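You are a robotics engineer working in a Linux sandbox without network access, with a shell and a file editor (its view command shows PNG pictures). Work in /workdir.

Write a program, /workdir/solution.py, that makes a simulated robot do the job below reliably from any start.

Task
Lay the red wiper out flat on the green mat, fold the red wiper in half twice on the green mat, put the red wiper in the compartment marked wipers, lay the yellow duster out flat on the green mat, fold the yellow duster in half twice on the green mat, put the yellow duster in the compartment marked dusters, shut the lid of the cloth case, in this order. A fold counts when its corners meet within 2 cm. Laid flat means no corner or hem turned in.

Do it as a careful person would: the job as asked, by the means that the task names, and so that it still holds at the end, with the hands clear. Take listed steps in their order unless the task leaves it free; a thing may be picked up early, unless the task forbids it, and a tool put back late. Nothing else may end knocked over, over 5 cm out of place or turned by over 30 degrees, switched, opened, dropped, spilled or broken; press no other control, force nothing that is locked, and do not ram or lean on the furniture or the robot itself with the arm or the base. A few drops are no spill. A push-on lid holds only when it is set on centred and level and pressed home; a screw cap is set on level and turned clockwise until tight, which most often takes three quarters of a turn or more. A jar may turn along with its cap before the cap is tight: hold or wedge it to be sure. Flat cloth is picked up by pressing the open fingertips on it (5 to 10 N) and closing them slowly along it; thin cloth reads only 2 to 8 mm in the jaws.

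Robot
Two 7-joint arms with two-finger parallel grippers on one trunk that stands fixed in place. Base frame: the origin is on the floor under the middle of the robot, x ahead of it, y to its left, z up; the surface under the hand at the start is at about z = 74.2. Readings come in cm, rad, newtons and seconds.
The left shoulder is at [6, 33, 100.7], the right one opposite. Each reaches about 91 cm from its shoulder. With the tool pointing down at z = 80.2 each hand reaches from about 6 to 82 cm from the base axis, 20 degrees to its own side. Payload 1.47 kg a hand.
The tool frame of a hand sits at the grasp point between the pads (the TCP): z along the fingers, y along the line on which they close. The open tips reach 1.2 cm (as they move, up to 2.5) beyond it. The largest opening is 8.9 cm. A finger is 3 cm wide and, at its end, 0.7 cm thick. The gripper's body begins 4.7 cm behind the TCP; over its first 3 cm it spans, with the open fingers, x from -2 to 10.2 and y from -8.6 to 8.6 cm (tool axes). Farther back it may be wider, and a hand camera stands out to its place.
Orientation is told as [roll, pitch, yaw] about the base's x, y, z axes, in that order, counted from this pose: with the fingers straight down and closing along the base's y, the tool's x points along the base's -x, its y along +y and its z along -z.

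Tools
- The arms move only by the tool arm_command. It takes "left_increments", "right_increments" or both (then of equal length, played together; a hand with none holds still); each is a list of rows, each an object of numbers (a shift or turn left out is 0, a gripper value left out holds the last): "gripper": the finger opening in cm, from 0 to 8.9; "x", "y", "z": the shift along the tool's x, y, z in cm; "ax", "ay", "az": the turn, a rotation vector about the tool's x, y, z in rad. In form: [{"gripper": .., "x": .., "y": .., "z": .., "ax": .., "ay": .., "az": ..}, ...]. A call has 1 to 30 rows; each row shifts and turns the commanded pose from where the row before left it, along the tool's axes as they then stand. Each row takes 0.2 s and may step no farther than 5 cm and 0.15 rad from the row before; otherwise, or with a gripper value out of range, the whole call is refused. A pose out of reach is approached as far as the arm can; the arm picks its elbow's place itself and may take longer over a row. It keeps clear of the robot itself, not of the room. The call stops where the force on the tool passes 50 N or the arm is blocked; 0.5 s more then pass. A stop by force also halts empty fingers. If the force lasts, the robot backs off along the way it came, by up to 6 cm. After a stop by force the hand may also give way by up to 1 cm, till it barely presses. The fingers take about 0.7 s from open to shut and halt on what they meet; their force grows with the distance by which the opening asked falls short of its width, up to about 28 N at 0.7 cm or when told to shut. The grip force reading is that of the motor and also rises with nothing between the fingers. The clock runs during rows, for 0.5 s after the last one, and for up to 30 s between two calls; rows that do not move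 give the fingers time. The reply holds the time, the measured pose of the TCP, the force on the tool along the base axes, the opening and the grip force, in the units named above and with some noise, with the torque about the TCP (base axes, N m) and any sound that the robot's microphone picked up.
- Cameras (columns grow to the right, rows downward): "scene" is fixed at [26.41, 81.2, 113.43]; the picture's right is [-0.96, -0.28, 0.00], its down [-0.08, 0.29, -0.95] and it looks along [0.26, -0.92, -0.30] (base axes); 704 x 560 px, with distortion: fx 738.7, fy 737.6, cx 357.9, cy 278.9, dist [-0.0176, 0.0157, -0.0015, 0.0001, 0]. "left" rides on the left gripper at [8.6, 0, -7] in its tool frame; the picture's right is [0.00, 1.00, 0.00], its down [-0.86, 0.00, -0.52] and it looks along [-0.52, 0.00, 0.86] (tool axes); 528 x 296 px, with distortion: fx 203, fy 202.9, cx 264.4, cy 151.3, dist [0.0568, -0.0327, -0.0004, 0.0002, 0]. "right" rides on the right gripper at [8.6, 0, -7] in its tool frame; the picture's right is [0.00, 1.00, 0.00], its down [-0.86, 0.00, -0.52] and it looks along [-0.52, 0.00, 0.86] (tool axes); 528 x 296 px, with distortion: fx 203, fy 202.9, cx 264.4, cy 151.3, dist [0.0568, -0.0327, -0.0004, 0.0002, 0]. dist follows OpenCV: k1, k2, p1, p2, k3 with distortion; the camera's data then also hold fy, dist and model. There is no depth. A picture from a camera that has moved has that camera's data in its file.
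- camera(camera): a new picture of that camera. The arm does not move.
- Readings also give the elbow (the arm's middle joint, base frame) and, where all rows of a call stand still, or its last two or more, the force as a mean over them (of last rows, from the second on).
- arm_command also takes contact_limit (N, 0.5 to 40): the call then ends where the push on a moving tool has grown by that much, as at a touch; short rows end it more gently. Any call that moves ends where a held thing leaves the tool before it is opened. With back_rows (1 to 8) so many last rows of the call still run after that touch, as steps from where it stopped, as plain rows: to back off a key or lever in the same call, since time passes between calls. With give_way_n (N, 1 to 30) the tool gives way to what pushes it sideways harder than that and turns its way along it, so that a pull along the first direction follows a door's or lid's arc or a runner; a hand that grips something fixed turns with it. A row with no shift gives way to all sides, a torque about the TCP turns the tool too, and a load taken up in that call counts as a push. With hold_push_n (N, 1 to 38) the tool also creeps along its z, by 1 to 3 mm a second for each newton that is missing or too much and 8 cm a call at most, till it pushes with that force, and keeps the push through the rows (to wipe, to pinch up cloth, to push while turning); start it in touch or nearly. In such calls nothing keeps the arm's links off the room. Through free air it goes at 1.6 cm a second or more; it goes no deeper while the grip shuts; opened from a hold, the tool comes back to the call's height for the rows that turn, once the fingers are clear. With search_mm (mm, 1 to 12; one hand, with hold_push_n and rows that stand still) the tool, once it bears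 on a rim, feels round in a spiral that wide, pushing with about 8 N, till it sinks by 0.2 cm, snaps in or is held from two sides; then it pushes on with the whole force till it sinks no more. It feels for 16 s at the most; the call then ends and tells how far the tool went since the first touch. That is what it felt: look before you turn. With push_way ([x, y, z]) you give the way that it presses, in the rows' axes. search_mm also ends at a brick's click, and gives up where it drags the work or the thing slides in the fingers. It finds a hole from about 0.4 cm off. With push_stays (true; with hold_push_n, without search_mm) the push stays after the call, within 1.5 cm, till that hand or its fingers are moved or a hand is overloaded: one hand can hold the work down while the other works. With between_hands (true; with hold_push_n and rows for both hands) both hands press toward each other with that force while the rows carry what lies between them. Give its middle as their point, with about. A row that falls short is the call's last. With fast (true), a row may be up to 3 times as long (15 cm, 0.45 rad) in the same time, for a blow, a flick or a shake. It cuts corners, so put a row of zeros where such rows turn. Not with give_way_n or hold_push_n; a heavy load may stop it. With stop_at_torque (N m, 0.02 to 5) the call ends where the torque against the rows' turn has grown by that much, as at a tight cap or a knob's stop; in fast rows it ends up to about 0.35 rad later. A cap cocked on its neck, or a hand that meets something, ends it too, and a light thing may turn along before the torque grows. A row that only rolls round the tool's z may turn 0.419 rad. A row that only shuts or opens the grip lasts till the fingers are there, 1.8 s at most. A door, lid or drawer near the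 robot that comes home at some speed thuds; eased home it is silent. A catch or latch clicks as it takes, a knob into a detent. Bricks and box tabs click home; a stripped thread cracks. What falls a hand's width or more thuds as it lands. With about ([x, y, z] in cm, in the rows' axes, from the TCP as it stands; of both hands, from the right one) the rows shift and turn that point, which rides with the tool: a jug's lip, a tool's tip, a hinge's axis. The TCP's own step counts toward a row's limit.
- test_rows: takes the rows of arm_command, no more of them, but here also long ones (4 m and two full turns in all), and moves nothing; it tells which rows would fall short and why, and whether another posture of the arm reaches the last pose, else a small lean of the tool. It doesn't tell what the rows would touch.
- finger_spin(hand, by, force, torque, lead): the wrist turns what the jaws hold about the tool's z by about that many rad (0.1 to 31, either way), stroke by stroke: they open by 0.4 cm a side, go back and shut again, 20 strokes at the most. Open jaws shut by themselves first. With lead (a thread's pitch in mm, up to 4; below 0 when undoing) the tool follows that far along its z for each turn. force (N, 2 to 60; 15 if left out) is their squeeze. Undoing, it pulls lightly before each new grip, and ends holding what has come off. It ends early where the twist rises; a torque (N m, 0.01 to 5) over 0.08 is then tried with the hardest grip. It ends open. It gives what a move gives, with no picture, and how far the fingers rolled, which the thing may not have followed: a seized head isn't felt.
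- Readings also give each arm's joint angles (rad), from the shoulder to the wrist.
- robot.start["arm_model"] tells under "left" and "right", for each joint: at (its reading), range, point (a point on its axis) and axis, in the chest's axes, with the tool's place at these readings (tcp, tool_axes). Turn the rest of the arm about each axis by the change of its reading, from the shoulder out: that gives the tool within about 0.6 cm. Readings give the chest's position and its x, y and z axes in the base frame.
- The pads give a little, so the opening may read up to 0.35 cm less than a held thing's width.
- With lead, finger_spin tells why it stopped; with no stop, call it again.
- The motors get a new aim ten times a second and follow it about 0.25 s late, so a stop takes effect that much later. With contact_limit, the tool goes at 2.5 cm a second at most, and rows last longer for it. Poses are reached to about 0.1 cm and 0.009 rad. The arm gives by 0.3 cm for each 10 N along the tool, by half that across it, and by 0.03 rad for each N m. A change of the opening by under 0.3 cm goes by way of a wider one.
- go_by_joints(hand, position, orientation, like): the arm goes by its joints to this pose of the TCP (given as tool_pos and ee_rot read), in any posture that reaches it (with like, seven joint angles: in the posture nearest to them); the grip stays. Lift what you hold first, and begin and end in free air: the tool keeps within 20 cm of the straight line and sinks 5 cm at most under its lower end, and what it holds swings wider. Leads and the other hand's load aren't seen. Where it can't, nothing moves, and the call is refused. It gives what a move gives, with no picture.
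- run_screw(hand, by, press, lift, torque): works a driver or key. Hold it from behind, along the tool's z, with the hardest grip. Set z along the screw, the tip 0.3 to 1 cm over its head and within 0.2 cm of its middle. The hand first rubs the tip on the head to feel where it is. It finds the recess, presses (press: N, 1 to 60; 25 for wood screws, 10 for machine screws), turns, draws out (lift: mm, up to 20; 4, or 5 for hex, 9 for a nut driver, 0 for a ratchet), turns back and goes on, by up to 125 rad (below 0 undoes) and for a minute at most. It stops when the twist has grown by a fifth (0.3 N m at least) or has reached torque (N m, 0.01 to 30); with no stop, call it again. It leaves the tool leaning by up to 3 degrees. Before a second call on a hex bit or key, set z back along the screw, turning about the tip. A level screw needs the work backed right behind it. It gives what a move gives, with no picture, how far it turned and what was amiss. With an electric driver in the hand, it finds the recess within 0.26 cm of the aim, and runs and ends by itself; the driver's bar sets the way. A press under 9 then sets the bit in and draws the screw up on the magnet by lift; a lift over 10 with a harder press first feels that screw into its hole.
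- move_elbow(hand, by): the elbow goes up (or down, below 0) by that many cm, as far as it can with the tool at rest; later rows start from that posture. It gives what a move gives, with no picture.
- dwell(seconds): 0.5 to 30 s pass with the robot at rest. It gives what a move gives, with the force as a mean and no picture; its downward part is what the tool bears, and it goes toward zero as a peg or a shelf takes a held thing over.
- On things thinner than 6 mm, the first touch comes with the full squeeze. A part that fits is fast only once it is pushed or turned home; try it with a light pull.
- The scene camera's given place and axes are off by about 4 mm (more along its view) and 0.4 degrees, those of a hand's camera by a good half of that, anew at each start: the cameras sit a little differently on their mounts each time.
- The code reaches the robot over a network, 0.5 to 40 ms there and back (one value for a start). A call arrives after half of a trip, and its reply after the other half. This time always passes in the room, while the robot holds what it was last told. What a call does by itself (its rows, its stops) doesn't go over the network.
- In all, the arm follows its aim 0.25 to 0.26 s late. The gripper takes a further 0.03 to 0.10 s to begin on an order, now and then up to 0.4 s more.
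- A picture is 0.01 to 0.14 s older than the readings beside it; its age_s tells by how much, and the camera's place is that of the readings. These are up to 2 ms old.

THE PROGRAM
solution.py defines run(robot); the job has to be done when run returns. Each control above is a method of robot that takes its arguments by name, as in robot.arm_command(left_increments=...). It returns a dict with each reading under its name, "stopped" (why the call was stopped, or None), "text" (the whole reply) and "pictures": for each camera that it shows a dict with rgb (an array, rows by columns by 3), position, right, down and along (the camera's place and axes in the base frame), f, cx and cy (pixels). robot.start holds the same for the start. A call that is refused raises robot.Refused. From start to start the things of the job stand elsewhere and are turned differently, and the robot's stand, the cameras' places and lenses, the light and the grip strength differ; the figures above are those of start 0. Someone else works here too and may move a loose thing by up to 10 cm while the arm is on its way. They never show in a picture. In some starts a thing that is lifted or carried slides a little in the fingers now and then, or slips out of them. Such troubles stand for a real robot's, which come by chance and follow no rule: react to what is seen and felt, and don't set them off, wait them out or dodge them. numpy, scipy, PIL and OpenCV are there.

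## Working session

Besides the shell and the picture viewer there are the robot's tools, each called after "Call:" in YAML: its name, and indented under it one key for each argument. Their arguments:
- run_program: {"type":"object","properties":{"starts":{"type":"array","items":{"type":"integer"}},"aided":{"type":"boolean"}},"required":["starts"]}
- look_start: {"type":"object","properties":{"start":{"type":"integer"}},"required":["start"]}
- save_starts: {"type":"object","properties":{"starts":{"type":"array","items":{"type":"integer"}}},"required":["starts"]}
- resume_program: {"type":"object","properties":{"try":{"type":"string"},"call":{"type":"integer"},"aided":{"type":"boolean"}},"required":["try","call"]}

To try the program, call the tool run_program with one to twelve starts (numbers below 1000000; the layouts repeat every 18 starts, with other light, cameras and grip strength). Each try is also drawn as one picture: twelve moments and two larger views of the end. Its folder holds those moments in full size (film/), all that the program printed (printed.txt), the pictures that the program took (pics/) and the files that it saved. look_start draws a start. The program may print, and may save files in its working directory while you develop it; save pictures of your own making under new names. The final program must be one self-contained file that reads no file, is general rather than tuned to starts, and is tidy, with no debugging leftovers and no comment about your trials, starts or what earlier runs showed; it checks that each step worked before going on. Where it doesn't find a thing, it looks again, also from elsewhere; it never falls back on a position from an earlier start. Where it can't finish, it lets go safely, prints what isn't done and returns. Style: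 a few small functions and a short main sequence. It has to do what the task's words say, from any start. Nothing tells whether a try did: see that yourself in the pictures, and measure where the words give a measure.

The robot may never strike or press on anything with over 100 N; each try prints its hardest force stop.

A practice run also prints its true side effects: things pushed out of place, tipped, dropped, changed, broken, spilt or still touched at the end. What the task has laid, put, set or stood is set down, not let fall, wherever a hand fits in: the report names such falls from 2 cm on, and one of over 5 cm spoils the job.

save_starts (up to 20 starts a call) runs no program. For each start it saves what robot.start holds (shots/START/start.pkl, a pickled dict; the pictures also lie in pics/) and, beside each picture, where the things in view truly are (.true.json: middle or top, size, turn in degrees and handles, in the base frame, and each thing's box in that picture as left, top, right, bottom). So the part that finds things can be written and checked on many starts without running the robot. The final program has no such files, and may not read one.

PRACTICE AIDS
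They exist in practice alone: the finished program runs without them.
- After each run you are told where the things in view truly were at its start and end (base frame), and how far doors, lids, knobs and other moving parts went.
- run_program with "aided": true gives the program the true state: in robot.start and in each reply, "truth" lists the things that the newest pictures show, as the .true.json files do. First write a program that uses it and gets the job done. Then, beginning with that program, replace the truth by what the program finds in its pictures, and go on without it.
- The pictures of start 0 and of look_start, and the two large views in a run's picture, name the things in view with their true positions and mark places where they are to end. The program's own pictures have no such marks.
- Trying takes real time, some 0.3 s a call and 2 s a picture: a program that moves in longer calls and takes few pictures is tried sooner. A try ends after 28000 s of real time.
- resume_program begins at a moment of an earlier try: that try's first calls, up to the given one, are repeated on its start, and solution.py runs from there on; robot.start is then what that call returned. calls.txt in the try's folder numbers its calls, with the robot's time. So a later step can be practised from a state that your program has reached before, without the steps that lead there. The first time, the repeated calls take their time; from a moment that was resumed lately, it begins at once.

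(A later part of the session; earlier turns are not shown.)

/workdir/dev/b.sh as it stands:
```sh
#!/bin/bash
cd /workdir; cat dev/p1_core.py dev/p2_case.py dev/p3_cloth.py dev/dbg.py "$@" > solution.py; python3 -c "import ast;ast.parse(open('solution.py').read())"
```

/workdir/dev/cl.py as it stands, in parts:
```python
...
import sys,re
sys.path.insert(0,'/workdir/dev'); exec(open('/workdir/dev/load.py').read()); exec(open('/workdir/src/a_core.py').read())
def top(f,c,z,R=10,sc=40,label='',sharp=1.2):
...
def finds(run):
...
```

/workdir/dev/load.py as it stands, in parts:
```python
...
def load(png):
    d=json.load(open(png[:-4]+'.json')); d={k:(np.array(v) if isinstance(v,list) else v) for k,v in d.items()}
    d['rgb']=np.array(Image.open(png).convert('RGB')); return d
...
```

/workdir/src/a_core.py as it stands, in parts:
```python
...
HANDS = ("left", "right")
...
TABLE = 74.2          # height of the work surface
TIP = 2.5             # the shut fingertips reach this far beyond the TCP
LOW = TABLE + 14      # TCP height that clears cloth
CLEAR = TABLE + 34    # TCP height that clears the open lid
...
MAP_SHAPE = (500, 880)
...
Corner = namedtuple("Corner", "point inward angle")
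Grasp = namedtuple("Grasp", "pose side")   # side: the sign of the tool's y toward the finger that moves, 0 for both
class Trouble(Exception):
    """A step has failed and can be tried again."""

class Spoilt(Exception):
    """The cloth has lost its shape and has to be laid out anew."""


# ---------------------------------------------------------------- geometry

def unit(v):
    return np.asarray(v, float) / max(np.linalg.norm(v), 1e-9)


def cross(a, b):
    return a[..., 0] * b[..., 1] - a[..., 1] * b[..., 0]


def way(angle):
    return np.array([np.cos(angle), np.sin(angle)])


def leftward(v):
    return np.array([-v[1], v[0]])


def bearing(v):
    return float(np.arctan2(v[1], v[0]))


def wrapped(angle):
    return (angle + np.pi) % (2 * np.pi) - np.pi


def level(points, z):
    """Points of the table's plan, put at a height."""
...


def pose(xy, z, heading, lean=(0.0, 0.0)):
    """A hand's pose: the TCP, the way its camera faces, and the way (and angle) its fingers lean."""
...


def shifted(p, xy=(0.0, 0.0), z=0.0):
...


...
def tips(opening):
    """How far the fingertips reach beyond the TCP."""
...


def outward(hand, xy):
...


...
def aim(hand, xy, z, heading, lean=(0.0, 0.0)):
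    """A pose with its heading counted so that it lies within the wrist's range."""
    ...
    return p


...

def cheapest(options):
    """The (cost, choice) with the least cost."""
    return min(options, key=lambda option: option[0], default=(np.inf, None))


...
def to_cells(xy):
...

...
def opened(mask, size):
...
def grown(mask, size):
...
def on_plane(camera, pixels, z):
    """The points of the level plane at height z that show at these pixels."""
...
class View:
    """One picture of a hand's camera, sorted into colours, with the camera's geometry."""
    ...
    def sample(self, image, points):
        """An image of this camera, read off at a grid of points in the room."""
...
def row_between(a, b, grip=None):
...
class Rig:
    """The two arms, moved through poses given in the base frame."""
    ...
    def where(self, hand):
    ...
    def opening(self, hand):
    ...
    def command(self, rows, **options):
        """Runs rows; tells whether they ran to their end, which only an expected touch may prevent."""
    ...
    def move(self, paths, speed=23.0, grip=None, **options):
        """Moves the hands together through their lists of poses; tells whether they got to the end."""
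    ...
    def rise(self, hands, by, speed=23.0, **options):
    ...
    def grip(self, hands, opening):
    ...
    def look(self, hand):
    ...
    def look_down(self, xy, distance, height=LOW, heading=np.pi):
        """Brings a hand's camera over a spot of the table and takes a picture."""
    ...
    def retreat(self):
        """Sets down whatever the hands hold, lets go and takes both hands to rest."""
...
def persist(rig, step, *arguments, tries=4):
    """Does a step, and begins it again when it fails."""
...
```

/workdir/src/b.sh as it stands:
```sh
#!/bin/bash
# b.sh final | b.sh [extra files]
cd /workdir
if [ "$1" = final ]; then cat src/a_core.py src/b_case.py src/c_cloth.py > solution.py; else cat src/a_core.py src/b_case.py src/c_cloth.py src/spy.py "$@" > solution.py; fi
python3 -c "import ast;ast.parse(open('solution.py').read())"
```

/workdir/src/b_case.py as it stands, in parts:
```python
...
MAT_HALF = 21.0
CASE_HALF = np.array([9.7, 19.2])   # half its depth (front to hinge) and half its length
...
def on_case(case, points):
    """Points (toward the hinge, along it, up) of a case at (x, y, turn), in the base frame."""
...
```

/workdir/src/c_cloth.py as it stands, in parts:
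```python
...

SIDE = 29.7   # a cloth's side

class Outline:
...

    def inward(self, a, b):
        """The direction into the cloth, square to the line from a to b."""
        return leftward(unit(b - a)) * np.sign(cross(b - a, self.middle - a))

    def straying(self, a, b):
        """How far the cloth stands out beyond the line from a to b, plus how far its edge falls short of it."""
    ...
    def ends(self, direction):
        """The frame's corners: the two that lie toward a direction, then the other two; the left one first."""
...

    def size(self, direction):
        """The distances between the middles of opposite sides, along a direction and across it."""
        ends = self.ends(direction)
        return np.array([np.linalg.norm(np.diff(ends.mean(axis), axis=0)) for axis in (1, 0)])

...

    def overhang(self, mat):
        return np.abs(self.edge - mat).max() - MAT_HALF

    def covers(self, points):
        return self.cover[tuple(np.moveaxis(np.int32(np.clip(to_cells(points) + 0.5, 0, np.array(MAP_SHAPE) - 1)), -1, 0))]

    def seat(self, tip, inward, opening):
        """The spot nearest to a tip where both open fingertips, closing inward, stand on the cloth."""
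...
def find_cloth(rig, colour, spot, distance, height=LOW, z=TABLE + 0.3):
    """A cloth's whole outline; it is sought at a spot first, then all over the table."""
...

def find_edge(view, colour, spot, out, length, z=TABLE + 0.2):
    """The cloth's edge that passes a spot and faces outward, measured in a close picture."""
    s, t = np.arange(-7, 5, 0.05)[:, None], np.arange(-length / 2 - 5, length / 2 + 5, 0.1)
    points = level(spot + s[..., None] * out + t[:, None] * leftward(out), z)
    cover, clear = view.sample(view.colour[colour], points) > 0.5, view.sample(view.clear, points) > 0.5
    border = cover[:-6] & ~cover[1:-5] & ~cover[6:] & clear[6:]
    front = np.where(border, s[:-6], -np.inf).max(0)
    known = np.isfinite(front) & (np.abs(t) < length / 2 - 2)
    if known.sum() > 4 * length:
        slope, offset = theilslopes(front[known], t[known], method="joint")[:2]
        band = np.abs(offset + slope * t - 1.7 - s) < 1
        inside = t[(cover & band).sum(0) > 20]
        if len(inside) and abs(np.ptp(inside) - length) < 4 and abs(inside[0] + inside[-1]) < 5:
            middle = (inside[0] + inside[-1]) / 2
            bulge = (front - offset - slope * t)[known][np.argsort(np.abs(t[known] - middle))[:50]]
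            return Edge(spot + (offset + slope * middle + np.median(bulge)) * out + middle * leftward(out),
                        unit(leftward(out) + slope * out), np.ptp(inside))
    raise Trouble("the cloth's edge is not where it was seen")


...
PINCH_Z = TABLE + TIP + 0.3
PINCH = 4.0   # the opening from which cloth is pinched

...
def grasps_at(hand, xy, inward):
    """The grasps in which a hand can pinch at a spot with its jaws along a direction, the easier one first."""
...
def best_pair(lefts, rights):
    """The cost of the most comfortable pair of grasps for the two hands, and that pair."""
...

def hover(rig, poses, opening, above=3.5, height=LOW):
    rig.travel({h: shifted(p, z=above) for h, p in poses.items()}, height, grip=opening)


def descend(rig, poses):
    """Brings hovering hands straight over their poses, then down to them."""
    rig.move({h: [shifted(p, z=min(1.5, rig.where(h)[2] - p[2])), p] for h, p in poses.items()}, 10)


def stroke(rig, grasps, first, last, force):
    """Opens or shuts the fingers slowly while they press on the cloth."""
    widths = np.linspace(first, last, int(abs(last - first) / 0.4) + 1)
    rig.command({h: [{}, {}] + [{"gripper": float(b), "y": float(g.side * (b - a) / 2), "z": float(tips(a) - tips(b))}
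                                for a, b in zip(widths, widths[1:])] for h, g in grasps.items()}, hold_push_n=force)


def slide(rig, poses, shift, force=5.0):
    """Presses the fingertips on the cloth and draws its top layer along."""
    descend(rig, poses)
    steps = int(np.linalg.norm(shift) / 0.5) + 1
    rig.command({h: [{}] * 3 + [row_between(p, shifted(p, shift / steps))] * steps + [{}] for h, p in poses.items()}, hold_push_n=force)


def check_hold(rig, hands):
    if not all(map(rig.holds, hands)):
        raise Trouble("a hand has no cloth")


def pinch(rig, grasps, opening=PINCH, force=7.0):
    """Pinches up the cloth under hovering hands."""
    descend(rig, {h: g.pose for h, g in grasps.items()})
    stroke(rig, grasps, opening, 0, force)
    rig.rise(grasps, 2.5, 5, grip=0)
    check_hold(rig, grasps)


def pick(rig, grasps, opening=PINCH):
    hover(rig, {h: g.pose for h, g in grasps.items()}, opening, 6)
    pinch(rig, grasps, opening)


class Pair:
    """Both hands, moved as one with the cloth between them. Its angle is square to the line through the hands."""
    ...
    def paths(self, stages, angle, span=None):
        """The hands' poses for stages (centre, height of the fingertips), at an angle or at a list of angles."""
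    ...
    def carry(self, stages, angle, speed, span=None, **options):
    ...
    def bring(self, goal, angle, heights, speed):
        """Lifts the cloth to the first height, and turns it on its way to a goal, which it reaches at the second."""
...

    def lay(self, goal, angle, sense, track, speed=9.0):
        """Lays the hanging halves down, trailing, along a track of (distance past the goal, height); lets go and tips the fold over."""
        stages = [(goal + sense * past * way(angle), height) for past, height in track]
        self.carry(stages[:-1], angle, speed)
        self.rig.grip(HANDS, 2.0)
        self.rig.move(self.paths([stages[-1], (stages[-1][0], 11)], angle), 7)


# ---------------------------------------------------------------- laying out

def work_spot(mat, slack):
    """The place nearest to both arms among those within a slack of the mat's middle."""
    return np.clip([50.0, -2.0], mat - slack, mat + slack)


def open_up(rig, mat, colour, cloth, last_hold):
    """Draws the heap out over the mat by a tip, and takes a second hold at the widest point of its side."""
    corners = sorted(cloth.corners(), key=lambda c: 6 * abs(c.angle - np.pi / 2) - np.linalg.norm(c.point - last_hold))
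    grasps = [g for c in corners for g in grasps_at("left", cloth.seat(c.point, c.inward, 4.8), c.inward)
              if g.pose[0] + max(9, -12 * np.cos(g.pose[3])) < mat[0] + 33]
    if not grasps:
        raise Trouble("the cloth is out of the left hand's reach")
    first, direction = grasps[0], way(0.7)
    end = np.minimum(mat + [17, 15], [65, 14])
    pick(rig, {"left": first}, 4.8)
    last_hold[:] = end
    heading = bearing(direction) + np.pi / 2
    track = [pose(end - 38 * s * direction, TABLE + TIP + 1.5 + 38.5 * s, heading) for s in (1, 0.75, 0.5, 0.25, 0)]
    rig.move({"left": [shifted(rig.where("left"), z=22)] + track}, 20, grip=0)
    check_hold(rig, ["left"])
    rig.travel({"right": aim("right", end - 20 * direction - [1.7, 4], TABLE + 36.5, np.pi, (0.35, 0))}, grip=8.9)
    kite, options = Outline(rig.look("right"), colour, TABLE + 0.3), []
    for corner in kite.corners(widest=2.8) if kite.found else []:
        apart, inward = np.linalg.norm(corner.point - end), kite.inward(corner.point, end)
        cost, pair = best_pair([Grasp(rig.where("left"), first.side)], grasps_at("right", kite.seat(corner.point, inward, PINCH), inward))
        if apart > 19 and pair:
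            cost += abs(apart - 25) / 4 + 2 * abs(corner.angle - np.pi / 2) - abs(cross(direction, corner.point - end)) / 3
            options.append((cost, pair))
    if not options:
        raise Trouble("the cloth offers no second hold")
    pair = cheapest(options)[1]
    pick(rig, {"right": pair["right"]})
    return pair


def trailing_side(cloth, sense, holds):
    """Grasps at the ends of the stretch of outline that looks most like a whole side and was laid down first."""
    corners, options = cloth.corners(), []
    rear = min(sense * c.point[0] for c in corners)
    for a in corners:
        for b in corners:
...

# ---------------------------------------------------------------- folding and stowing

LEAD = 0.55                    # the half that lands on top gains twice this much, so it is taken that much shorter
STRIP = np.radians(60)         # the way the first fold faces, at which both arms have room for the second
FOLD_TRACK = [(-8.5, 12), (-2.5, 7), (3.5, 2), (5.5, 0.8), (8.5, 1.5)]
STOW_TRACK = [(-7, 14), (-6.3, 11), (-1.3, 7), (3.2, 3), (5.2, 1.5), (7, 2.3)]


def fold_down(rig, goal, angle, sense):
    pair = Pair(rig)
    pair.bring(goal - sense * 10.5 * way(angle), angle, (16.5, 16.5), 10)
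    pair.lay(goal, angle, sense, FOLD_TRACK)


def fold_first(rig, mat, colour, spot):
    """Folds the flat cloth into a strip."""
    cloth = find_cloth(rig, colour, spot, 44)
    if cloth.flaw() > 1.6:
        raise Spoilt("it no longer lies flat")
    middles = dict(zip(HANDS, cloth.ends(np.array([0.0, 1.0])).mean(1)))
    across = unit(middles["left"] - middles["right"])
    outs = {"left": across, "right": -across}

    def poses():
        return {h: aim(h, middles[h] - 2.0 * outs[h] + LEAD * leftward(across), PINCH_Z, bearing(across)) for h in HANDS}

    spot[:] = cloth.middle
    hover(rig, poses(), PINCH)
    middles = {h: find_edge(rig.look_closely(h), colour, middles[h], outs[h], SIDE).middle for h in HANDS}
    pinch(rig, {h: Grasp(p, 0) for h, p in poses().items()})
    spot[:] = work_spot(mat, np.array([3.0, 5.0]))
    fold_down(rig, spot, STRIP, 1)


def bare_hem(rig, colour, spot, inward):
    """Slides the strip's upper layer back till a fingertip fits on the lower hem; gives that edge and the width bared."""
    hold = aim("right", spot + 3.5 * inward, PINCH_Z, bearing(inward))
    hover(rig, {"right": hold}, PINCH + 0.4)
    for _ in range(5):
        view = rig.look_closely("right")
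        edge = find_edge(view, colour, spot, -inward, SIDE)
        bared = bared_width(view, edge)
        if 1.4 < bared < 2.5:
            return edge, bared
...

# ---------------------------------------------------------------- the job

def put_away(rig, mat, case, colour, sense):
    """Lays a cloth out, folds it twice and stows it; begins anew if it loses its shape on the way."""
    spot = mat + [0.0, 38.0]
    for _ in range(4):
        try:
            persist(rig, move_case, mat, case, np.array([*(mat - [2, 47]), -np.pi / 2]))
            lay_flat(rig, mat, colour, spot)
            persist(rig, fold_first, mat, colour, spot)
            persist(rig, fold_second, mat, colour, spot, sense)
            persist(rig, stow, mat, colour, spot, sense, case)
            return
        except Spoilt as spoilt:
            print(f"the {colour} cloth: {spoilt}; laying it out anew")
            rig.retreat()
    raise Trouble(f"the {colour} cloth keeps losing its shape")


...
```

```bash
cd /workdir; python3 - <<'E'
s=open('src/c_cloth.py').read()
def rep(a,b):
    global s
    assert s.count(a)==1,(s.count(a),a); s=s.replace(a,b)
def between(a,b,new):
    global s
    i=s.index(a); j=s.index(b,i); s=s[:i]+new+s[j:]
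between('SIDE = 29.7','    def inward(','''SIDE = 29.5   # a cloth's side
FLAT = 1.0    # the greatest flaw of a cloth that counts as flat
X, Y = np.eye(2)


def silhouette(view, colour):
    """The pixels of the largest patch of a colour, and its border to a fraction of a pixel."""
    _, parts, stats, _ = cv2.connectedComponentsWithStats(opened(view.colour[colour], 3))
    patch = parts == 1 + np.argmax(np.r_[stats[1:, cv2.CC_STAT_AREA], 0])
    if patch.sum() < 300:
        return patch, np.zeros((1, 2))
    tint = view.rgb[..., 0] - view.rgb[..., 1 if colour == "red" else 2]
    tint = np.where(grown(~patch, 3), tint / max(np.median(tint[patch]), 1) * grown(patch, 5), 1)
    fine = np.uint8(cv2.resize(np.float32(tint), None, fx=4, fy=4) > 0.3)
    return patch, (max(cv2.findContours(fine, cv2.RETR_EXTERNAL, cv2.CHAIN_APPROX_NONE)[0], key=len)[:, 0] - 1.5) / 4


class Outline:
    """The outline of a cloth, seen from above."""

    STEP = 0.25

    def __init__(self, view, colour, z):
        patch, border = silhouette(view, colour)
        edge = gaussian_filter1d(on_plane(view.camera, border, z), 2.0, axis=0, mode="wrap")
        moments = cv2.moments(np.float32(edge))
        self.area = moments["m00"]
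        self.middle = np.array([moments["m10"], moments["m01"]]) / max(self.area, 1)
        self.found = 100 < self.area < 1400 and np.abs(self.middle - [55, 0]).max() < 80
        self.whole = not (grown(patch, 5) & ~np.pad(view.clear[1:-1, 1:-1], 1)).any()
        if self.found:
            run = np.concatenate([[0], np.cumsum(np.linalg.norm(np.diff(edge, axis=0), axis=1))])
            self.edge = np.stack([np.interp(np.arange(0, run[-1], self.STEP), run, e) for e in edge.T], 1)
            self.cover = cv2.fillPoly(np.zeros(MAP_SHAPE, np.uint8), [np.int32(to_cells(self.edge)[:, ::-1] + 0.5)], 1) > 0

    def bends(self, arm):
        """For each point of the outline, the inner angle between the points an arm's length away, and the way that halves it."""
        before, after = (np.roll(self.edge, sign * int(arm / self.STEP), 0) - self.edge for sign in (1, -1))
        sense = np.sign(cross(self.edge, np.roll(self.edge, -1, 0)).sum())
        angle = np.arctan2(sense * cross(after, before), (after * before).sum(1)) % (2 * np.pi)
        return angle, way(np.arctan2(after[:, 1], after[:, 0]) + sense * angle / 2).T

    def corners(self, widest=2.65):
        """The places where the outline juts out."""
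        angle, inward = self.bends(4.0)
        sharpest = (angle == minimum_filter1d(angle, 17, mode="wrap")) & (angle < widest)
        return [Corner(self.edge[i], inward[i], angle[i]) for i in np.flatnonzero(sharpest)]

''')
between('    def size(','    def overhang(','''    def threads(self, direction, inset=2.0):
        """The lines over the cloth that run a little inside its left and its right side, each from its front end to its rear."""
        lines = []
        for (front, rear), side in zip(self.ends(direction).swapaxes(0, 1), (1, -1)):
            along = unit(front - rear)
            start = rear - side * inset * leftward(along)
            reach = ((self.edge - start) @ along)[np.abs(cross(along, self.edge - start)) < 0.25]
            lines.append(start + np.outer([reach.max(), reach.min()] if len(reach) else [0, 0], along))
        return np.array(lines)

    def lengths(self, direction, inset=2.0):
        return np.linalg.norm(np.diff(self.threads(direction, inset), axis=1)[:, 0], axis=1)

    def flaw(self):
        """By how much the cloth is too short in the worst place, or a hem is turned in."""
        frame = self.frame()
        hems = frame + np.linspace(0.1, 0.9, 15)[:, None, None] * (np.roll(frame, -1, 0) - frame)
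        dent = np.linalg.norm(hems[..., None, :] - self.edge, axis=-1).min(-1).max()
        return max(dent, np.abs(SIDE - np.array([self.lengths(d, inset) for d in (X, Y) for inset in (2.5, 10)])).max())

    def blunt_corners(self):
        """Those of the frame's corners at which the cloth has no sharp tip."""
        angle = self.bends(1.75)[0]
        return [p for p in self.frame() if angle[np.linalg.norm(self.edge - p, axis=1) < 3].min(initial=np.pi) > 2.13]

''')
rep('''    def covers(self''','''    def lies_flat(self, mat):
        return self.flaw() < FLAT and not self.blunt_corners() and self.overhang(mat) < 1

    def covers(self''')
between('def find_edge(','\n# ------','''def find_hems(view, colour, spot, inward):
    """How far inward of a spot a strip's edge lies, and how much of its lower layer shows: the upper hem draws a dark line on it."""
    depth, t = np.arange(-3, 7, 0.05), np.arange(-2, 2, 0.1)
    points = level(spot + depth[:, None, None] * inward + t[:, None] * leftward(inward), TABLE + 0.3)
    edge = np.median(depth[(view.sample(view.colour[colour], points) > 0.5).argmax(0)])
    if abs(edge) > 2.5:
        raise Trouble("the strip's edge is not where it was seen")
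    dip = gaussian_filter(np.log(view.sample(view.rgb[..., 0], points) + 1), (3, 3), order=(2, 0)) * 9
    dip[(depth < edge + 0.7) | (depth > edge + 3.6)] = 0
    lined = dip.max(0) > 0.02
    return edge, np.percentile(depth[dip.argmax(0)][lined], 35) + 0.15 - edge if lined.mean() > 0.5 else 0.0

''')
between('def cheapest(','def hover(','')
rep('PINCH = 4.0   # the opening from which cloth is pinched','PINCH = 4.4   # the opening from which cloth is pinched\nPRESS = 8.5   # the force with which the fingertips take hold of flat cloth')
between('def descend(','def check_hold(','''def descend(rig, poses):
    """Brings hovering hands straight over their poses, then down to them or till they touch."""
    rig.move({h: [shifted(p, z=min(1.5, rig.where(h)[2] - p[2]))] for h, p in poses.items()}, 10)
    rig.move({h: [p] for h, p in poses.items()}, contact_limit=8)


def stroke(rig, grasps, first, last, force):
    """Opens or shuts the fingers slowly while they press on the cloth."""
    widths = np.linspace(first, last, int(abs(last - first) / 0.4) + 1)
    rig.command({h: [{}] * 4 + [{"gripper": float(b), "y": float(g.side * (b - a) / 2), "z": float(tips(a) - tips(b))}
                                for a, b in zip(widths, widths[1:])] for h, g in grasps.items()}, hold_push_n=force)


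def slide(rig, poses, shift, force):
    """Presses the fingertips on the cloth and draws its top layer along."""
    descend(rig, poses)
    steps = int(np.linalg.norm(shift) / 0.5) + 1
    rig.command({h: [{}] * 4 + [row_between(p, shifted(p, shift / steps))] * steps + [{}] for h, p in poses.items()}, hold_push_n=force)


''')
between('def pinch(','def pick(','''def pinch(rig, grasps, opening=PINCH):
    """Pinches up the cloth under hovering hands."""
    descend(rig, {h: g.pose for h, g in grasps.items()})
    stroke(rig, grasps, opening, 0, PRESS)
    rig.grip(grasps, 0)
    rig.rise(grasps, 2.5, 5)
    check_hold(rig, grasps)


''')
between('    def lay(self','\n\n# ------','''    def lay(self, goal, angle, sense, track, speed=9.0):
        """Lays the hanging halves down, trailing, along a track of (distance past the goal, height), and lets the fold tip over."""
        ahead = sense * way(angle)
        self.carry([(goal + past * ahead, height) for past, height in track], angle, speed)
        self.rig.grip(HANDS, 1.8)
        past, height = track[-1]
        self.rig.move(self.paths([(goal + (past + 2.2) * ahead, height + up) for up in (2.2, 10)], angle), 8)
''')
between('def work_spot(','# ---------------------------------------------------------------- folding','''def work_spot(mat, slack):
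    """The place nearest to both arms among those within a slack of the mat's middle."""
    return np.clip([50.0, -2.0], mat - slack, mat + slack)


def fetch(rig, mat, cloth, z):
    """Lifts the cloth by its middle from where it lies, at a height, and sets it down on the mat."""
    hand = "left" if cloth.middle[1] > 0 else "right"
    grasp = Grasp(aim(hand, cloth.seat(cloth.middle, Y, PINCH), z, np.pi), 0)
    hover(rig, {hand: grasp.pose}, PINCH, 7, CLEAR)
    rig.move({hand: [grasp.pose]}, contact_limit=6)
    stroke(rig, {hand: grasp}, PINCH, 0, PRESS)
    rig.grip([hand], 0)
    goal = pose(work_spot(mat + [0, 10], 5), TABLE + 4.5, grasp.pose[3])
    rig.move({hand: [shifted(grasp.pose, z=32), shifted(goal, z=30), shifted(goal, 8 * Y)]}, 15)
    rig.grip([hand], PINCH)


def open_up(rig, mat, colour, cloth, last_hold):
    """Draws the heap out over the mat by a tip, and takes a second hold at the widest point of its side."""
    corners = sorted(cloth.corners(), key=lambda c: 6 * abs(c.angle - np.pi / 2) - np.linalg.norm(c.point - last_hold))
    grasps = [g for c in corners for g in grasps_at("left", cloth.seat(c.point + 4.6 * c.inward, c.inward, 4.8), c.inward)
              if g.pose[0] + max(9, -12 * np.cos(g.pose[3])) < mat[0] + 33]
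    if not grasps:
        fetch(rig, mat, cloth, PINCH_Z)
        raise Trouble("the cloth was out of the left hand's reach")
    first, direction = grasps[0], way(0.7)
    end = np.minimum(mat + [17, 15], [65, 14])
    last_hold[:] = first.pose[:2]
    pick(rig, {"left": first}, 4.8)
    last_hold[:] = end
    heading = bearing(direction) + np.pi / 2
    track = [pose(end - 38 * s * direction, TABLE + TIP + 1.5 + 38.5 * s, heading) for s in (1, 0.75, 0.5, 0.25, 0)]
    rig.move({"left": [shifted(rig.where("left"), z=22)] + track}, 20, grip=0)
    check_hold(rig, ["left"])
    kite = Outline(rig.look_down(end - 20 * direction + [4, -10], 46), colour, TABLE + 0.3)
    options = []
    for corner in kite.corners(widest=2.8) if kite.found else []:
        apart, inward = np.linalg.norm(corner.point - end), kite.inward(corner.point, end)
        cost, pair = best_pair([Grasp(rig.where("left"), first.side)], grasps_at("right", kite.seat(corner.point, inward, PINCH), inward))
        if apart > 19 and pair:
            cost += abs(apart - 25) / 4 + 2 * abs(corner.angle - np.pi / 2) - abs(cross(direction, corner.point - end)) / 3
            options.append((cost, pair))
    if not options:
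        raise Trouble("the cloth offers no second hold")
    pair = cheapest(options)[1]
    pick(rig, {"right": pair["right"]})
    return pair


def trailing_side(cloth, ahead, holds):
    """Grasps at the ends of the stretch of outline that looks most like a whole side and was laid down first."""
    corners, options = cloth.corners(), []
    rear = min([c.point @ ahead for c in corners], default=0)
    for a, b in product(corners, corners):
        apart, behind = np.linalg.norm(a.point - b.point), a.point @ ahead - rear
        if 18 < apart < 1.2 * SIDE and behind <= min(b.point @ ahead - rear, 6):
            inward = cloth.inward(a.point, b.point)
            spots = [cloth.seat(c.point, inward, PINCH) for c in (a, b)]
            cost, pair = cheapest([best_pair(grasps_at("left", p, inward), grasps_at("right", q, inward)) for p, q in (spots, spots[::-1])])
            cost += (abs(apart - SIDE) + behind) / 4 + cloth.straying(a.point, b.point) / 2
            cost += 1.5 * abs(a.angle - np.pi / 2) + abs(b.angle - np.pi / 2) + any(np.linalg.norm(b.point - p) < 8 for p in holds)
            options.append((cost, pair))
    return cheapest(options)[1]


def lay_out(rig, mat, grasps, sense):
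    """Lifts the cloth by both hands, pulls it taut and lays it down, drawing it along x; tells where the hands let go."""
    pair = Pair(rig)
    end = np.array([np.clip(mat[0] + sense * 18.5, 33, 70), work_spot(mat, 4.5)[1]])
    start = end - 31 * sense * X
    pair.bring(start, 0.0, (14, 34), 20)
    pair.carry([(start, 34)], 0.0, 2.5, max(pair.span, SIDE + 3), contact_limit=2.5)
    track = [(start + past * sense * X, height) for past, height in ((2, 27), (12, 18), (22, 9), (31, 0.7))]
    pair.carry(track, 0.0, 20, Pair(rig).span - 0.6)
    holds = [rig.where(h)[:2] for h in HANDS]
    stroke(rig, grasps, 0.2, 6.0, 4.0)
    rig.rise(HANDS, 8)
    return holds


def unroll(rig, cloth, sense, distance):
    """Slides the cloth back by its trailing corners, which unrolls what is turned under at its other end."""
    corners = cloth.ends(-sense * X)[0][::-sense]
    across = unit(corners[0] - corners[1])
    back = sense * leftward(across)
    poses = {h: aim(h, corner - 2.6 * back - side * 2.5 * across, PINCH_Z, bearing(-side * across))
             for h, corner, side in zip(HANDS, corners, (1, -1))}
    hover(rig, poses, 2.0, 5)
    slide(rig, poses, distance * back, PRESS)
    rig.rise(HANDS, 6, 10)


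def iron(rig, cloth, corner):
    """Pins the cloth near a corner with one finger and strokes the tip out with the other."""
    inward = unit(cloth.middle - corner)
    hands = HANDS if corner[1] > cloth.middle[1] else HANDS[::-1]
    for hand, grasp in [(h, g) for h in hands for g in grasps_at(h, corner + 4.2 * inward, inward)][:1]:
        hover(rig, {hand: grasp.pose}, 0.8, 5)
        descend(rig, {hand: grasp.pose})
        stroke(rig, {hand: grasp}, 0.8, 5.4, 5.0)
        rig.rise([hand], 6, 10)


def smooth_out(rig, mat, colour, spot, sense):
    """Unrolls the leading hem of a cloth that has just been laid down, and irons its corners; gives its outline."""
    cloth, flaw = find_cloth(rig, colour, spot, 44), np.inf
    while cloth.area > 700 and FLAT <= cloth.flaw() < flaw - 0.7:
        flaw, rear = cloth.flaw(), sense * (sense * cloth.edge[:, 0]).min()
        room = MAT_HALF + sense * (rear - mat[0]) if sense > 0 else min(mat[0] + MAT_HALF, 74) - rear
        if room < 2:
            break
        unroll(rig, cloth, sense, min(room, 2 * flaw + 1.5, 10))
        cloth = find_cloth(rig, colour, cloth.middle - 3 * sense * X, 44)
    if cloth.flaw() < 2 * FLAT and cloth.blunt_corners():
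        for corner in cloth.blunt_corners():
            iron(rig, cloth, corner)
        cloth = find_cloth(rig, colour, cloth.middle, 44)
    return cloth


def lay_flat(rig, mat, colour, spot):
    """Works the cloth till it is seen to lie flat on the mat, and gives its outline."""
    cloth = find_cloth(rig, colour, spot, 52, CLEAR)
    ahead, holds, last_hold = way(STRIP), [], cloth.middle.copy()
    for attempt in range(16):
        if cloth.lies_flat(mat):
            return cloth
        try:
            spread = cloth.area > (700 if attempt % 6 == 5 else 380) and cloth.overhang(mat) < 12
            grasps, sense = trailing_side(cloth, ahead, holds) if spread else None, 1
            if grasps:
                pick(rig, grasps)
                left, right = (g.pose[:2] for g in grasps.values())
                sense = -1 if cross(left - right, cloth.middle - right) < 0 else 1
            else:
                grasps = open_up(rig, mat, colour, cloth, last_hold)
            holds, ahead = lay_out(rig, mat, grasps, sense), sense * X
            cloth = smooth_out(rig, mat, colour, np.mean(holds, 0) - 12 * ahead, sense)
        except Trouble as trouble:
            print(f"laying out the {colour} cloth: {trouble}; going on")
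            rig.retreat()
            cloth = find_cloth(rig, colour, work_spot(mat, 3.5), 52, CLEAR)
    raise Trouble(f"the {colour} cloth does not come to lie flat")


''')
between('LEAD = 0.55','# ---------------------------------------------------------------- the job','''STRIP = np.radians(60)   # the way the first fold faces, at which both arms have room for the second
FOLD_TRACK = [(-11, 14), (-8.5, 12.2), (-2.5, 7.2), (3.5, 2.7), (5.2, 1.6)]
STOW_TRACK = [(-6.5, 16), (-8.0, 14.8), (-8.0, 13.6), (-5.5, 12.3), (-0.5, 7.6), (3.7, 3.3), (5.0, 2.1)]


def fold_down(rig, goal, angle, sense):
    pair = Pair(rig)
    pair.bring(goal - sense * 11 * way(angle), angle, (16.5, 16.5), 10)
    pair.lay(goal, angle, sense, FOLD_TRACK)


def fold_first(rig, mat, colour, cloth):
    """Folds the flat cloth into a strip, and gives the strip's outline."""
    middles = cloth.threads(X).mean(1)
    heading = bearing(middles[0] - middles[1])
    pick(rig, {h: Grasp(aim(h, middle, PINCH_Z, heading), 0) for h, middle in zip(HANDS, middles)})
    spot = work_spot(mat, np.array([3.0, 5.0]))
    fold_down(rig, spot, STRIP, 1)
    strip = find_cloth(rig, colour, spot, 38)
    if np.abs(strip.lengths(way(STRIP)) - SIDE / 2).max() > 0.9 or np.abs(strip.lengths(leftward(way(STRIP))) - SIDE).max() > 1.2:
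        raise Trouble("the corners of the first fold do not meet")
    return strip


def bare_hem(rig, colour, spot, inward):
    """Slides the strip's upper layer back till a fingertip fits on the lower hem; gives that hem's middle and the width bared."""
    hold = aim("right", spot + 3.5 * inward, PINCH_Z, bearing(inward))
    hover(rig, {"right": hold}, PINCH)
    for _ in range(5):
        edge, bared = find_hems(rig.look("right"), colour, spot, inward)
        if 1.4 < bared < 2.5:
            return spot + edge * inward, bared
        press = pose(spot + (edge + bared + 2.0) * inward, PINCH_Z + 0.1, hold[3])
        slide(rig, {"right": press}, (1.9 - bared + 0.5 * np.sign(1.9 - bared)) * inward, 5.0)
        rig.move({"right": [shifted(rig.where("right"), z=1.5), shifted(hold, z=3.5)]}, 8)
    raise Trouble("the strip's lower hem cannot be bared")


def fold_second(rig, mat, colour, strip, sense):
    """Folds the strip into a packet whose new fold faces along x, in the given sense; gives the packet's outline.

    On the mat a pinch takes the top layer alone. So the open edge is pinched up by its bared lower hem,
    the upper layer is slid home over the ridge that this leaves, and the ridge is then taken with both layers.
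    """
    hem, fold = strip.threads(leftward(way(STRIP))).mean(1)
    inward = unit(fold - hem)
    hem, bared = bare_hem(rig, colour, hem - 2.0 * inward, inward)

    def on_hem(depth, z):
        return aim("right", hem + depth * inward, PINCH_Z + z, bearing(inward))

    poses = {"left": aim("left", fold + 1.4 * inward, PINCH_Z + 0.1, bearing(-inward)), "right": on_hem(bared - 1.9, 0.1)}
    hover(rig, poses, PINCH)
    descend(rig, poses)
    stroke(rig, {h: Grasp(p, 0) for h, p in poses.items()}, PINCH, 0, PRESS)
    check_hold(rig, HANDS)
    rig.move({"right": [on_hem(bared - 1.9, 0.3)]}, 5)
    rig.grip(["right"], 4.0)
    rig.move({"right": [on_hem(bared - 1.9, 0.9), on_hem(bared - 0.1, 0.9)]}, 5)
    slide(rig, {"right": on_hem(bared - 0.1, 0.2)}, -(bared + 0.2) * inward, 5.0)
    rig.move({"right": [on_hem(-0.2, 0.9), on_hem(1.2, 0.9), on_hem(1.2, 0.6)]}, 5)
    rig.grip(HANDS, 0)
    rig.move({h: [shifted(rig.where(h), z=TABLE + 5.2 - rig.where(h)[2])] for h in HANDS}, 5, grip=0)
    check_hold(rig, HANDS)
    spot = np.clip([47.5, 10.0], mat - 11.5, mat + 11.5)
    fold_down(rig, spot, 0.0, sense)
    return find_packet(rig, colour, spot, LOW, TABLE + 0.6)


def find_packet(rig, colour, spot, height, z):
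    """The twice folded cloth's outline, if its layers cover one another."""
    packet = find_cloth(rig, colour, spot, 26 if height == LOW else 34, height, z)
    if np.abs(np.array([packet.lengths(X), packet.lengths(Y)]) - SIDE / 2).max() > 1.8:
        raise Trouble("the packet's corners do not meet")
    return packet


def stow(rig, mat, case, colour, packet, sense):
    """Fetches the case, with the cloth's compartment next to the packet, and lays the packet in."""
    goal = np.array([max(mat[0] - 13.5, 45), packet.edge[:, 1].min() - 22.5, np.pi * (sense > 0)])
    persist(rig, move_case, mat, case, goal)
    packet = find_packet(rig, colour, packet.middle, CLEAR, TABLE + 0.6)
    left, right = packet.threads(sense * X)[::sense, 0]
    across = unit(left - right)
    ahead = -sense * leftward(across)
    grasps = {h: Grasp(aim(h, (left + right) / 2 - 0.85 * ahead + side * 6.4 * across, PINCH_Z + 0.5, bearing(-side * across),
                           -0.1 * ahead - side * 0.07 * across), sense * side) for h, side in zip(HANDS, (1, -1))}
    hover(rig, {h: g.pose for h, g in grasps.items()}, 3.8, 4, CLEAR)
    pinch(rig, grasps, 3.8)
    pair, angle = Pair(rig), wrapped(2 * case[2]) / 2
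    spot = on_case(case, [0, -sense * CASE_HALF[1] / 2, 0])[:2]
    pair.carry([(pair.centre - back * ahead, height) for back, height in ((2, 8), (6, 14), (8, 20))], pair.angle, 10)
    pair.carry([(spot - sense * 5 * way(angle), 20)], angle, 8)
    pair.lay(spot, angle, sense, STOW_TRACK, 7)
    if np.abs(find_packet(rig, colour, spot, CLEAR, TABLE + 1.0).edge - spot).max() > CASE_HALF[0] + 0.5:
        raise Trouble("the packet does not lie within its compartment")


''')
i=s.index('def put_away(')
s=s[:i]+'''def park_case(rig, mat, case):
    persist(rig, move_case, mat, case, np.array([*(mat - [2, 47]), -np.pi / 2]))


def free_cloth(rig, mat, case, colour):
    """Takes the cloth off the case if it lies in or on it; gives its place."""
    for _ in range(4):
        cloth = find_cloth(rig, colour, work_spot(mat, 8), 52, CLEAR)
        if (np.abs((cloth.edge - case[:2]) @ np.column_stack([way(case[2]), leftward(way(case[2]))])) > CASE_HALF - 1).any(1).all():
            return cloth.middle
        fetch(rig, mat, cloth, PINCH_Z + 0.5)
    raise Trouble(f"the {colour} cloth does not come off the case")


def put_away(rig, mat, case, colour, sense):
    """Lays a cloth out, folds it twice and stows it; begins anew if a step goes wrong."""
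    spot = mat + [0.0, 38.0]
    for _ in range(6):
        park_case(rig, mat, case)
        cloth = lay_flat(rig, mat, colour, spot)
        try:
            strip = fold_first(rig, mat, colour, cloth)
            packet = fold_second(rig, mat, colour, strip, sense)
            return stow(rig, mat, case, colour, packet, sense)
        except Trouble as trouble:
            print(f"the {colour} cloth: {trouble}; laying it out anew")
            rig.retreat()
            spot = persist(rig, free_cloth, mat, case, colour)
    raise Trouble(f"the {colour} cloth keeps losing its shape")


def run(robot):
    rig = Rig(robot)
    undone = ["fold and stow the red wiper", "fold and stow the yellow duster", "put the case back and shut its lid"]
    try:
        rig.retreat()
        mat, home = persist(rig, survey)
        case = home.copy()
        park_case(rig, mat, case)
        persist(rig, calibrate, mat)
        for colour, sense in (("red", 1), ("yellow", -1)):
            put_away(rig, mat, case, colour, sense)
            undone.pop(0)
        persist(rig, move_case, mat, case, home - [*(1.5 * outward("right", home)), 0])
        persist(rig, shut_lid, mat, case)
        print("Done: both cloths are folded and in the shut case.")
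    except (Trouble, robot.Refused) as trouble:
        print(f"Giving up, as {trouble}. Not done: {'; '.join(undone)}.")
    rig.retreat()
'''
open('src/c_cloth.py','w').write(s)
s=open('src/a_core.py').read()
between('class Spoilt(','# ------','')
open('src/a_core.py','w').write(s)
E
cat > src/spy.py <<'E'


# ================================================================ development hooks
import os, glob, builtins, traceback
START = int(os.getcwd().split('start')[-1].split('_')[0]) if 'start' in os.getcwd() else -1
def _r(x):
    if isinstance(x, (np.ndarray, float, np.floating)): return np.round(np.asarray(x, float), 2).tolist()
    if isinstance(x, (tuple, list)): return [_r(y) for y in x]
    if isinstance(x, Outline):
        d = way(STRIP) if 380 < x.area < 500 else X
        return f'area={x.area:.0f} whole={x.whole} mid={_r(x.middle)} size={_r(np.r_[x.lengths(d), x.lengths(leftward(d))])} blunt={len(x.blunt_corners())} flaw={x.flaw():.2f}'
    if isinstance(x, dict): return {k: _r(v) for k, v in x.items()}
    return x
def log(*a):
    with open('log.txt', 'a') as f: builtins.print(*[_r(x) for x in a], file=f)
def print(*a):
    log('PRINT', *a)
    if a[0].startswith(('Done', 'Giving')): builtins.print(a[0][:150])
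class Spy:
    def __init__(self, robot):
        self.r = robot; self.start = robot.start; self.Refused = robot.Refused; self.n = 0; self.t0 = time.time(); self.truth = {}
    def __getattr__(self, name):
        def call(**kw):
            try: r = getattr(self.r, name)(**kw)
            except self.Refused as e:
                log('REFUSED', name, str(e)[:200]); raise
            self.n += 1
            for t in r.get('truth') or []: self.truth[t['name']] = t
            if name == 'camera':
                log(f'#{self.n} pic', max(glob.glob('pics/*.png'), key=lambda f: int(f[5:].split('_')[0])), *([] if kw['camera'] == 'scene' else [Rig.where(RIG, kw['camera']), RIG.opening(kw['camera'])]))
            elif 'time_s' in r:
                hs = [h for h in HANDS if h + '_increments' in kw or kw.get('hand') == h] or HANDS
                log(f"#{self.n} t={r['time_s']} real={time.time()-self.t0:.0f}", '' if name == 'arm_command' else name, *[f"{h[0]}:{r[h+'_tool_pos']} f={r[h+'_ft_force']} w={r[h+'_gripper_width']} q={np.round(r[h+'_joint angles'],1).tolist()} ez={r[h+'_elbow'][2]:.0f}".replace(', ', ',') for h in hs], str(r['stopped'] or '')[:110], *[l for l in r['text'].split('\n') if 'sound' in l or 'short' in l or 'heard' in l])
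            return r
        return call
def _wrap(name, enter):
    f = globals()[name]
    def g(*a, **k):
        if enter: log('>>', name)
        out = f(*a, **k)
        if not enter: log('==', name, out, *([(t['centre'], t['yaw']) for t in [RIG.robot.truth.get('cloth case')] if t] if name == 'fit_case' else []))
        if name == 'calibrate': log('MOUNT', json.dumps(RIG.mounts['right'].tolist()))
        return out
    g.__name__ = name; globals()[name] = g
import json
for _n in 'find_cloth find_hems fit_case find_mat is_shut'.split(): _wrap(_n, False)
for _n in 'calibrate carry_case open_up lay_out unroll iron fetch lay_flat fold_first fold_second fold_down stow shut_lid put_away'.split(): _wrap(_n, True)
_init = Rig.__init__
def _rig_init(self, robot):
    global RIG
    RIG = self; _init(self, Spy(robot))
Rig.__init__ = _rig_init
_run = run
def run(robot):
    try: (experiment if 'experiment' in globals() else _run)(robot)
    except Exception:
        log('CRASH', traceback.format_exc()); builtins.print(traceback.format_exc()[-300:])
E
cat > dev/x2.py <<'E'

def experiment(robot):
    rig = Rig(robot)
    rig.retreat()
    mat, home = persist(rig, survey)
    case = home.copy()
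    park_case(rig, mat, case)
    persist(rig, calibrate, mat)
    persist(rig, move_case, mat, case, home - [*(1.5 * outward("right", home)), 0])
    persist(rig, shut_lid, mat, case, tries=2)
    rig.retreat()
E
src/b.sh dev/x2.py; python3 -m pyflakes solution.py 2>/dev/null | head; cat > dev/t9.py <<'E'
exec(open('/workdir/dev/cl.py').read().split("if __name__")[0]); exec(open('/workdir/src/b_case.py').read()); exec(open('/workdir/src/c_cloth.py').read())
for s in range(12):
    for st,n,p,c,fl in finds(f'022_start{s}'):
        if float(fl)<2.1 and st in('unroll',) or st in('fold_second','stow'):
            t=time.time(); v=View(load(p)); o=Outline(v,('red','yellow')[s%2],TABLE+(.6 if st=='stow' else .3)); d=way(STRIP) if st=='fold_second' else X
            print(s,n,st,fl,f'{o.area:.0f} {o.whole} {o.flaw():.2f}',np.round(np.r_[o.lengths(d),o.lengths(leftward(d))],1),len(o.blunt_corners()))
print(time.time()-t)
E
python3 dev/t9.py
```

```text
0 93 unroll 1.90 847 True 1.14 [29.7 28.3 29.5 29.1] 1
0 100 unroll 1.26 858 True 0.89 [29.8 28.5 29.6 29.1] 1
1 60 unroll 1.32 857 True 0.69 [29.4 29.5 29.7 28.8] 0
1 67 unroll 1.42 857 True 1.13 [28.2 29.5 29.9 28.6] 0
1 86 unroll 1.51 857 True 0.70 [29.4 28.8 29.6 29.5] 1
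1 105 unroll 0.81 871 True 0.79 [28.5 29.4 29.9 30. ] 0
1 120 fold_second 15.32 451 True 1.34 [15.8 14.9 29.9 29.7] 0
1 146 stow 17.09 231 True 15.13 [15.1 16.  14.4 15.6] 1
4 59 unroll 1.80 831 True 1.25 [29.6 27.9 29.4 28.8] 1
4 66 unroll 1.02 866 True 0.49 [29.8 29.6 29.4 29. ] 1
4 73 unroll 1.06 861 True 0.48 [29.7 29.6 29.5 29. ] 1
4 92 unroll 1.21 871 True 0.39 [29.7 29.7 29.3 29.9] 1
4 111 unroll 0.87 878 True 0.41 [29.8 29.7 29.9 29.8] 1
4 126 fold_second 14.98 444 True 0.58 [14.9 14.8 30.1 29.9] 0
4 152 stow 15.51 233 True 14.93 [15.4 15.9 15.  14.7] 1
6 60 unroll 1.38 857 True 0.64 [29.5 29.3 29.4 28.8] 1
6 67 unroll 1.44 855 True 0.85 [29.6 29.5 29.5 28.7] 1
6 86 unroll 0.82 866 True 0.27 [29.6 29.6 29.3 29.6] 1
6 101 fold_second 15.32 437 True 0.50 [14.8 14.7 30.  29.5] 1
6 127 stow 14.97 229 True 14.90 [15.  15.9 15.  14.6] 0
7 85 unroll 0.87 881 True 0.39 [29.8 29.7 29.6 29.7] 0
7 105 fold_second 15.28 464 True 1.99 [15.  15.7 29.8 30.3] 0
7 131 stow 15.80 240 True 14.98 [15.5 16.8 14.3 15.5] 0
7 166 stow 15.42 224 True 15.17 [14.2 15.1 14.3 14.5] 1
8 105 unroll 1.58 861 True 0.47 [29.4 29.6 29.6 29.1] 1
8 124 unroll 1.31 864 True 0.52 [29.4 29.3 29.6 29.6] 1
8 131 unroll 1.04 860 True 0.41 [29.3 29.4 29.4 29.7] 1
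8 150 unroll 1.19 862 True 0.54 [29.4 29.  29.4 29.5] 0
8 157 unroll 0.65 864 True 0.40 [29.3 29.6 29.4 29.4] 0
8 195 unroll 1.88 838 True 1.26 [29.3 28.7 29.1 28. ] 0
8 202 unroll 1.13 841 True 0.75 [29.4 29.4 29.1 28.6] 0
9 71 unroll 2.01 845 True 0.83 [29.6 28.9 29.2 29.3] 0
9 97 unroll 1.48 858 True 0.43 [29.4 29.5 29.7 29.1] 0
9 104 unroll 1.37 854 True 0.55 [29.3 29.5 29.6 29.2] 0
9 142 unroll 1.03 872 True 0.50 [29.5 29.6 29.9 29.5] 0
9 149 unroll 1.28 865 True 0.63 [29.5 29.5 29.9 29.4] 0
9 168 unroll 2.07 842 True 1.54 [29.3 29.3 29.5 29.7] 0
9 187 unroll 1.03 875 True 0.32 [29.6 29.5 29.7 29.5] 0
9 194 unroll 0.94 870 True 0.36 [29.6 29.4 29.8 29.4] 0
9 209 fold_second 15.32 442 True 0.68 [14.8 14.8 30.1 29.9] 1
9 235 stow 15.88 220 True 15.24 [14.1 15.6 14.5 15.3] 1
11 60 unroll 2.04 880 True 1.78 [29.1 30.  29.7 27.5] 1
11 67 unroll 2.02 876 True 0.59 [29.4 30.  29.3 28.4] 1
11 86 unroll 0.81 895 True 0.71 [29.9 30.  29.7 30. ] 0
0.048036813735961914
```

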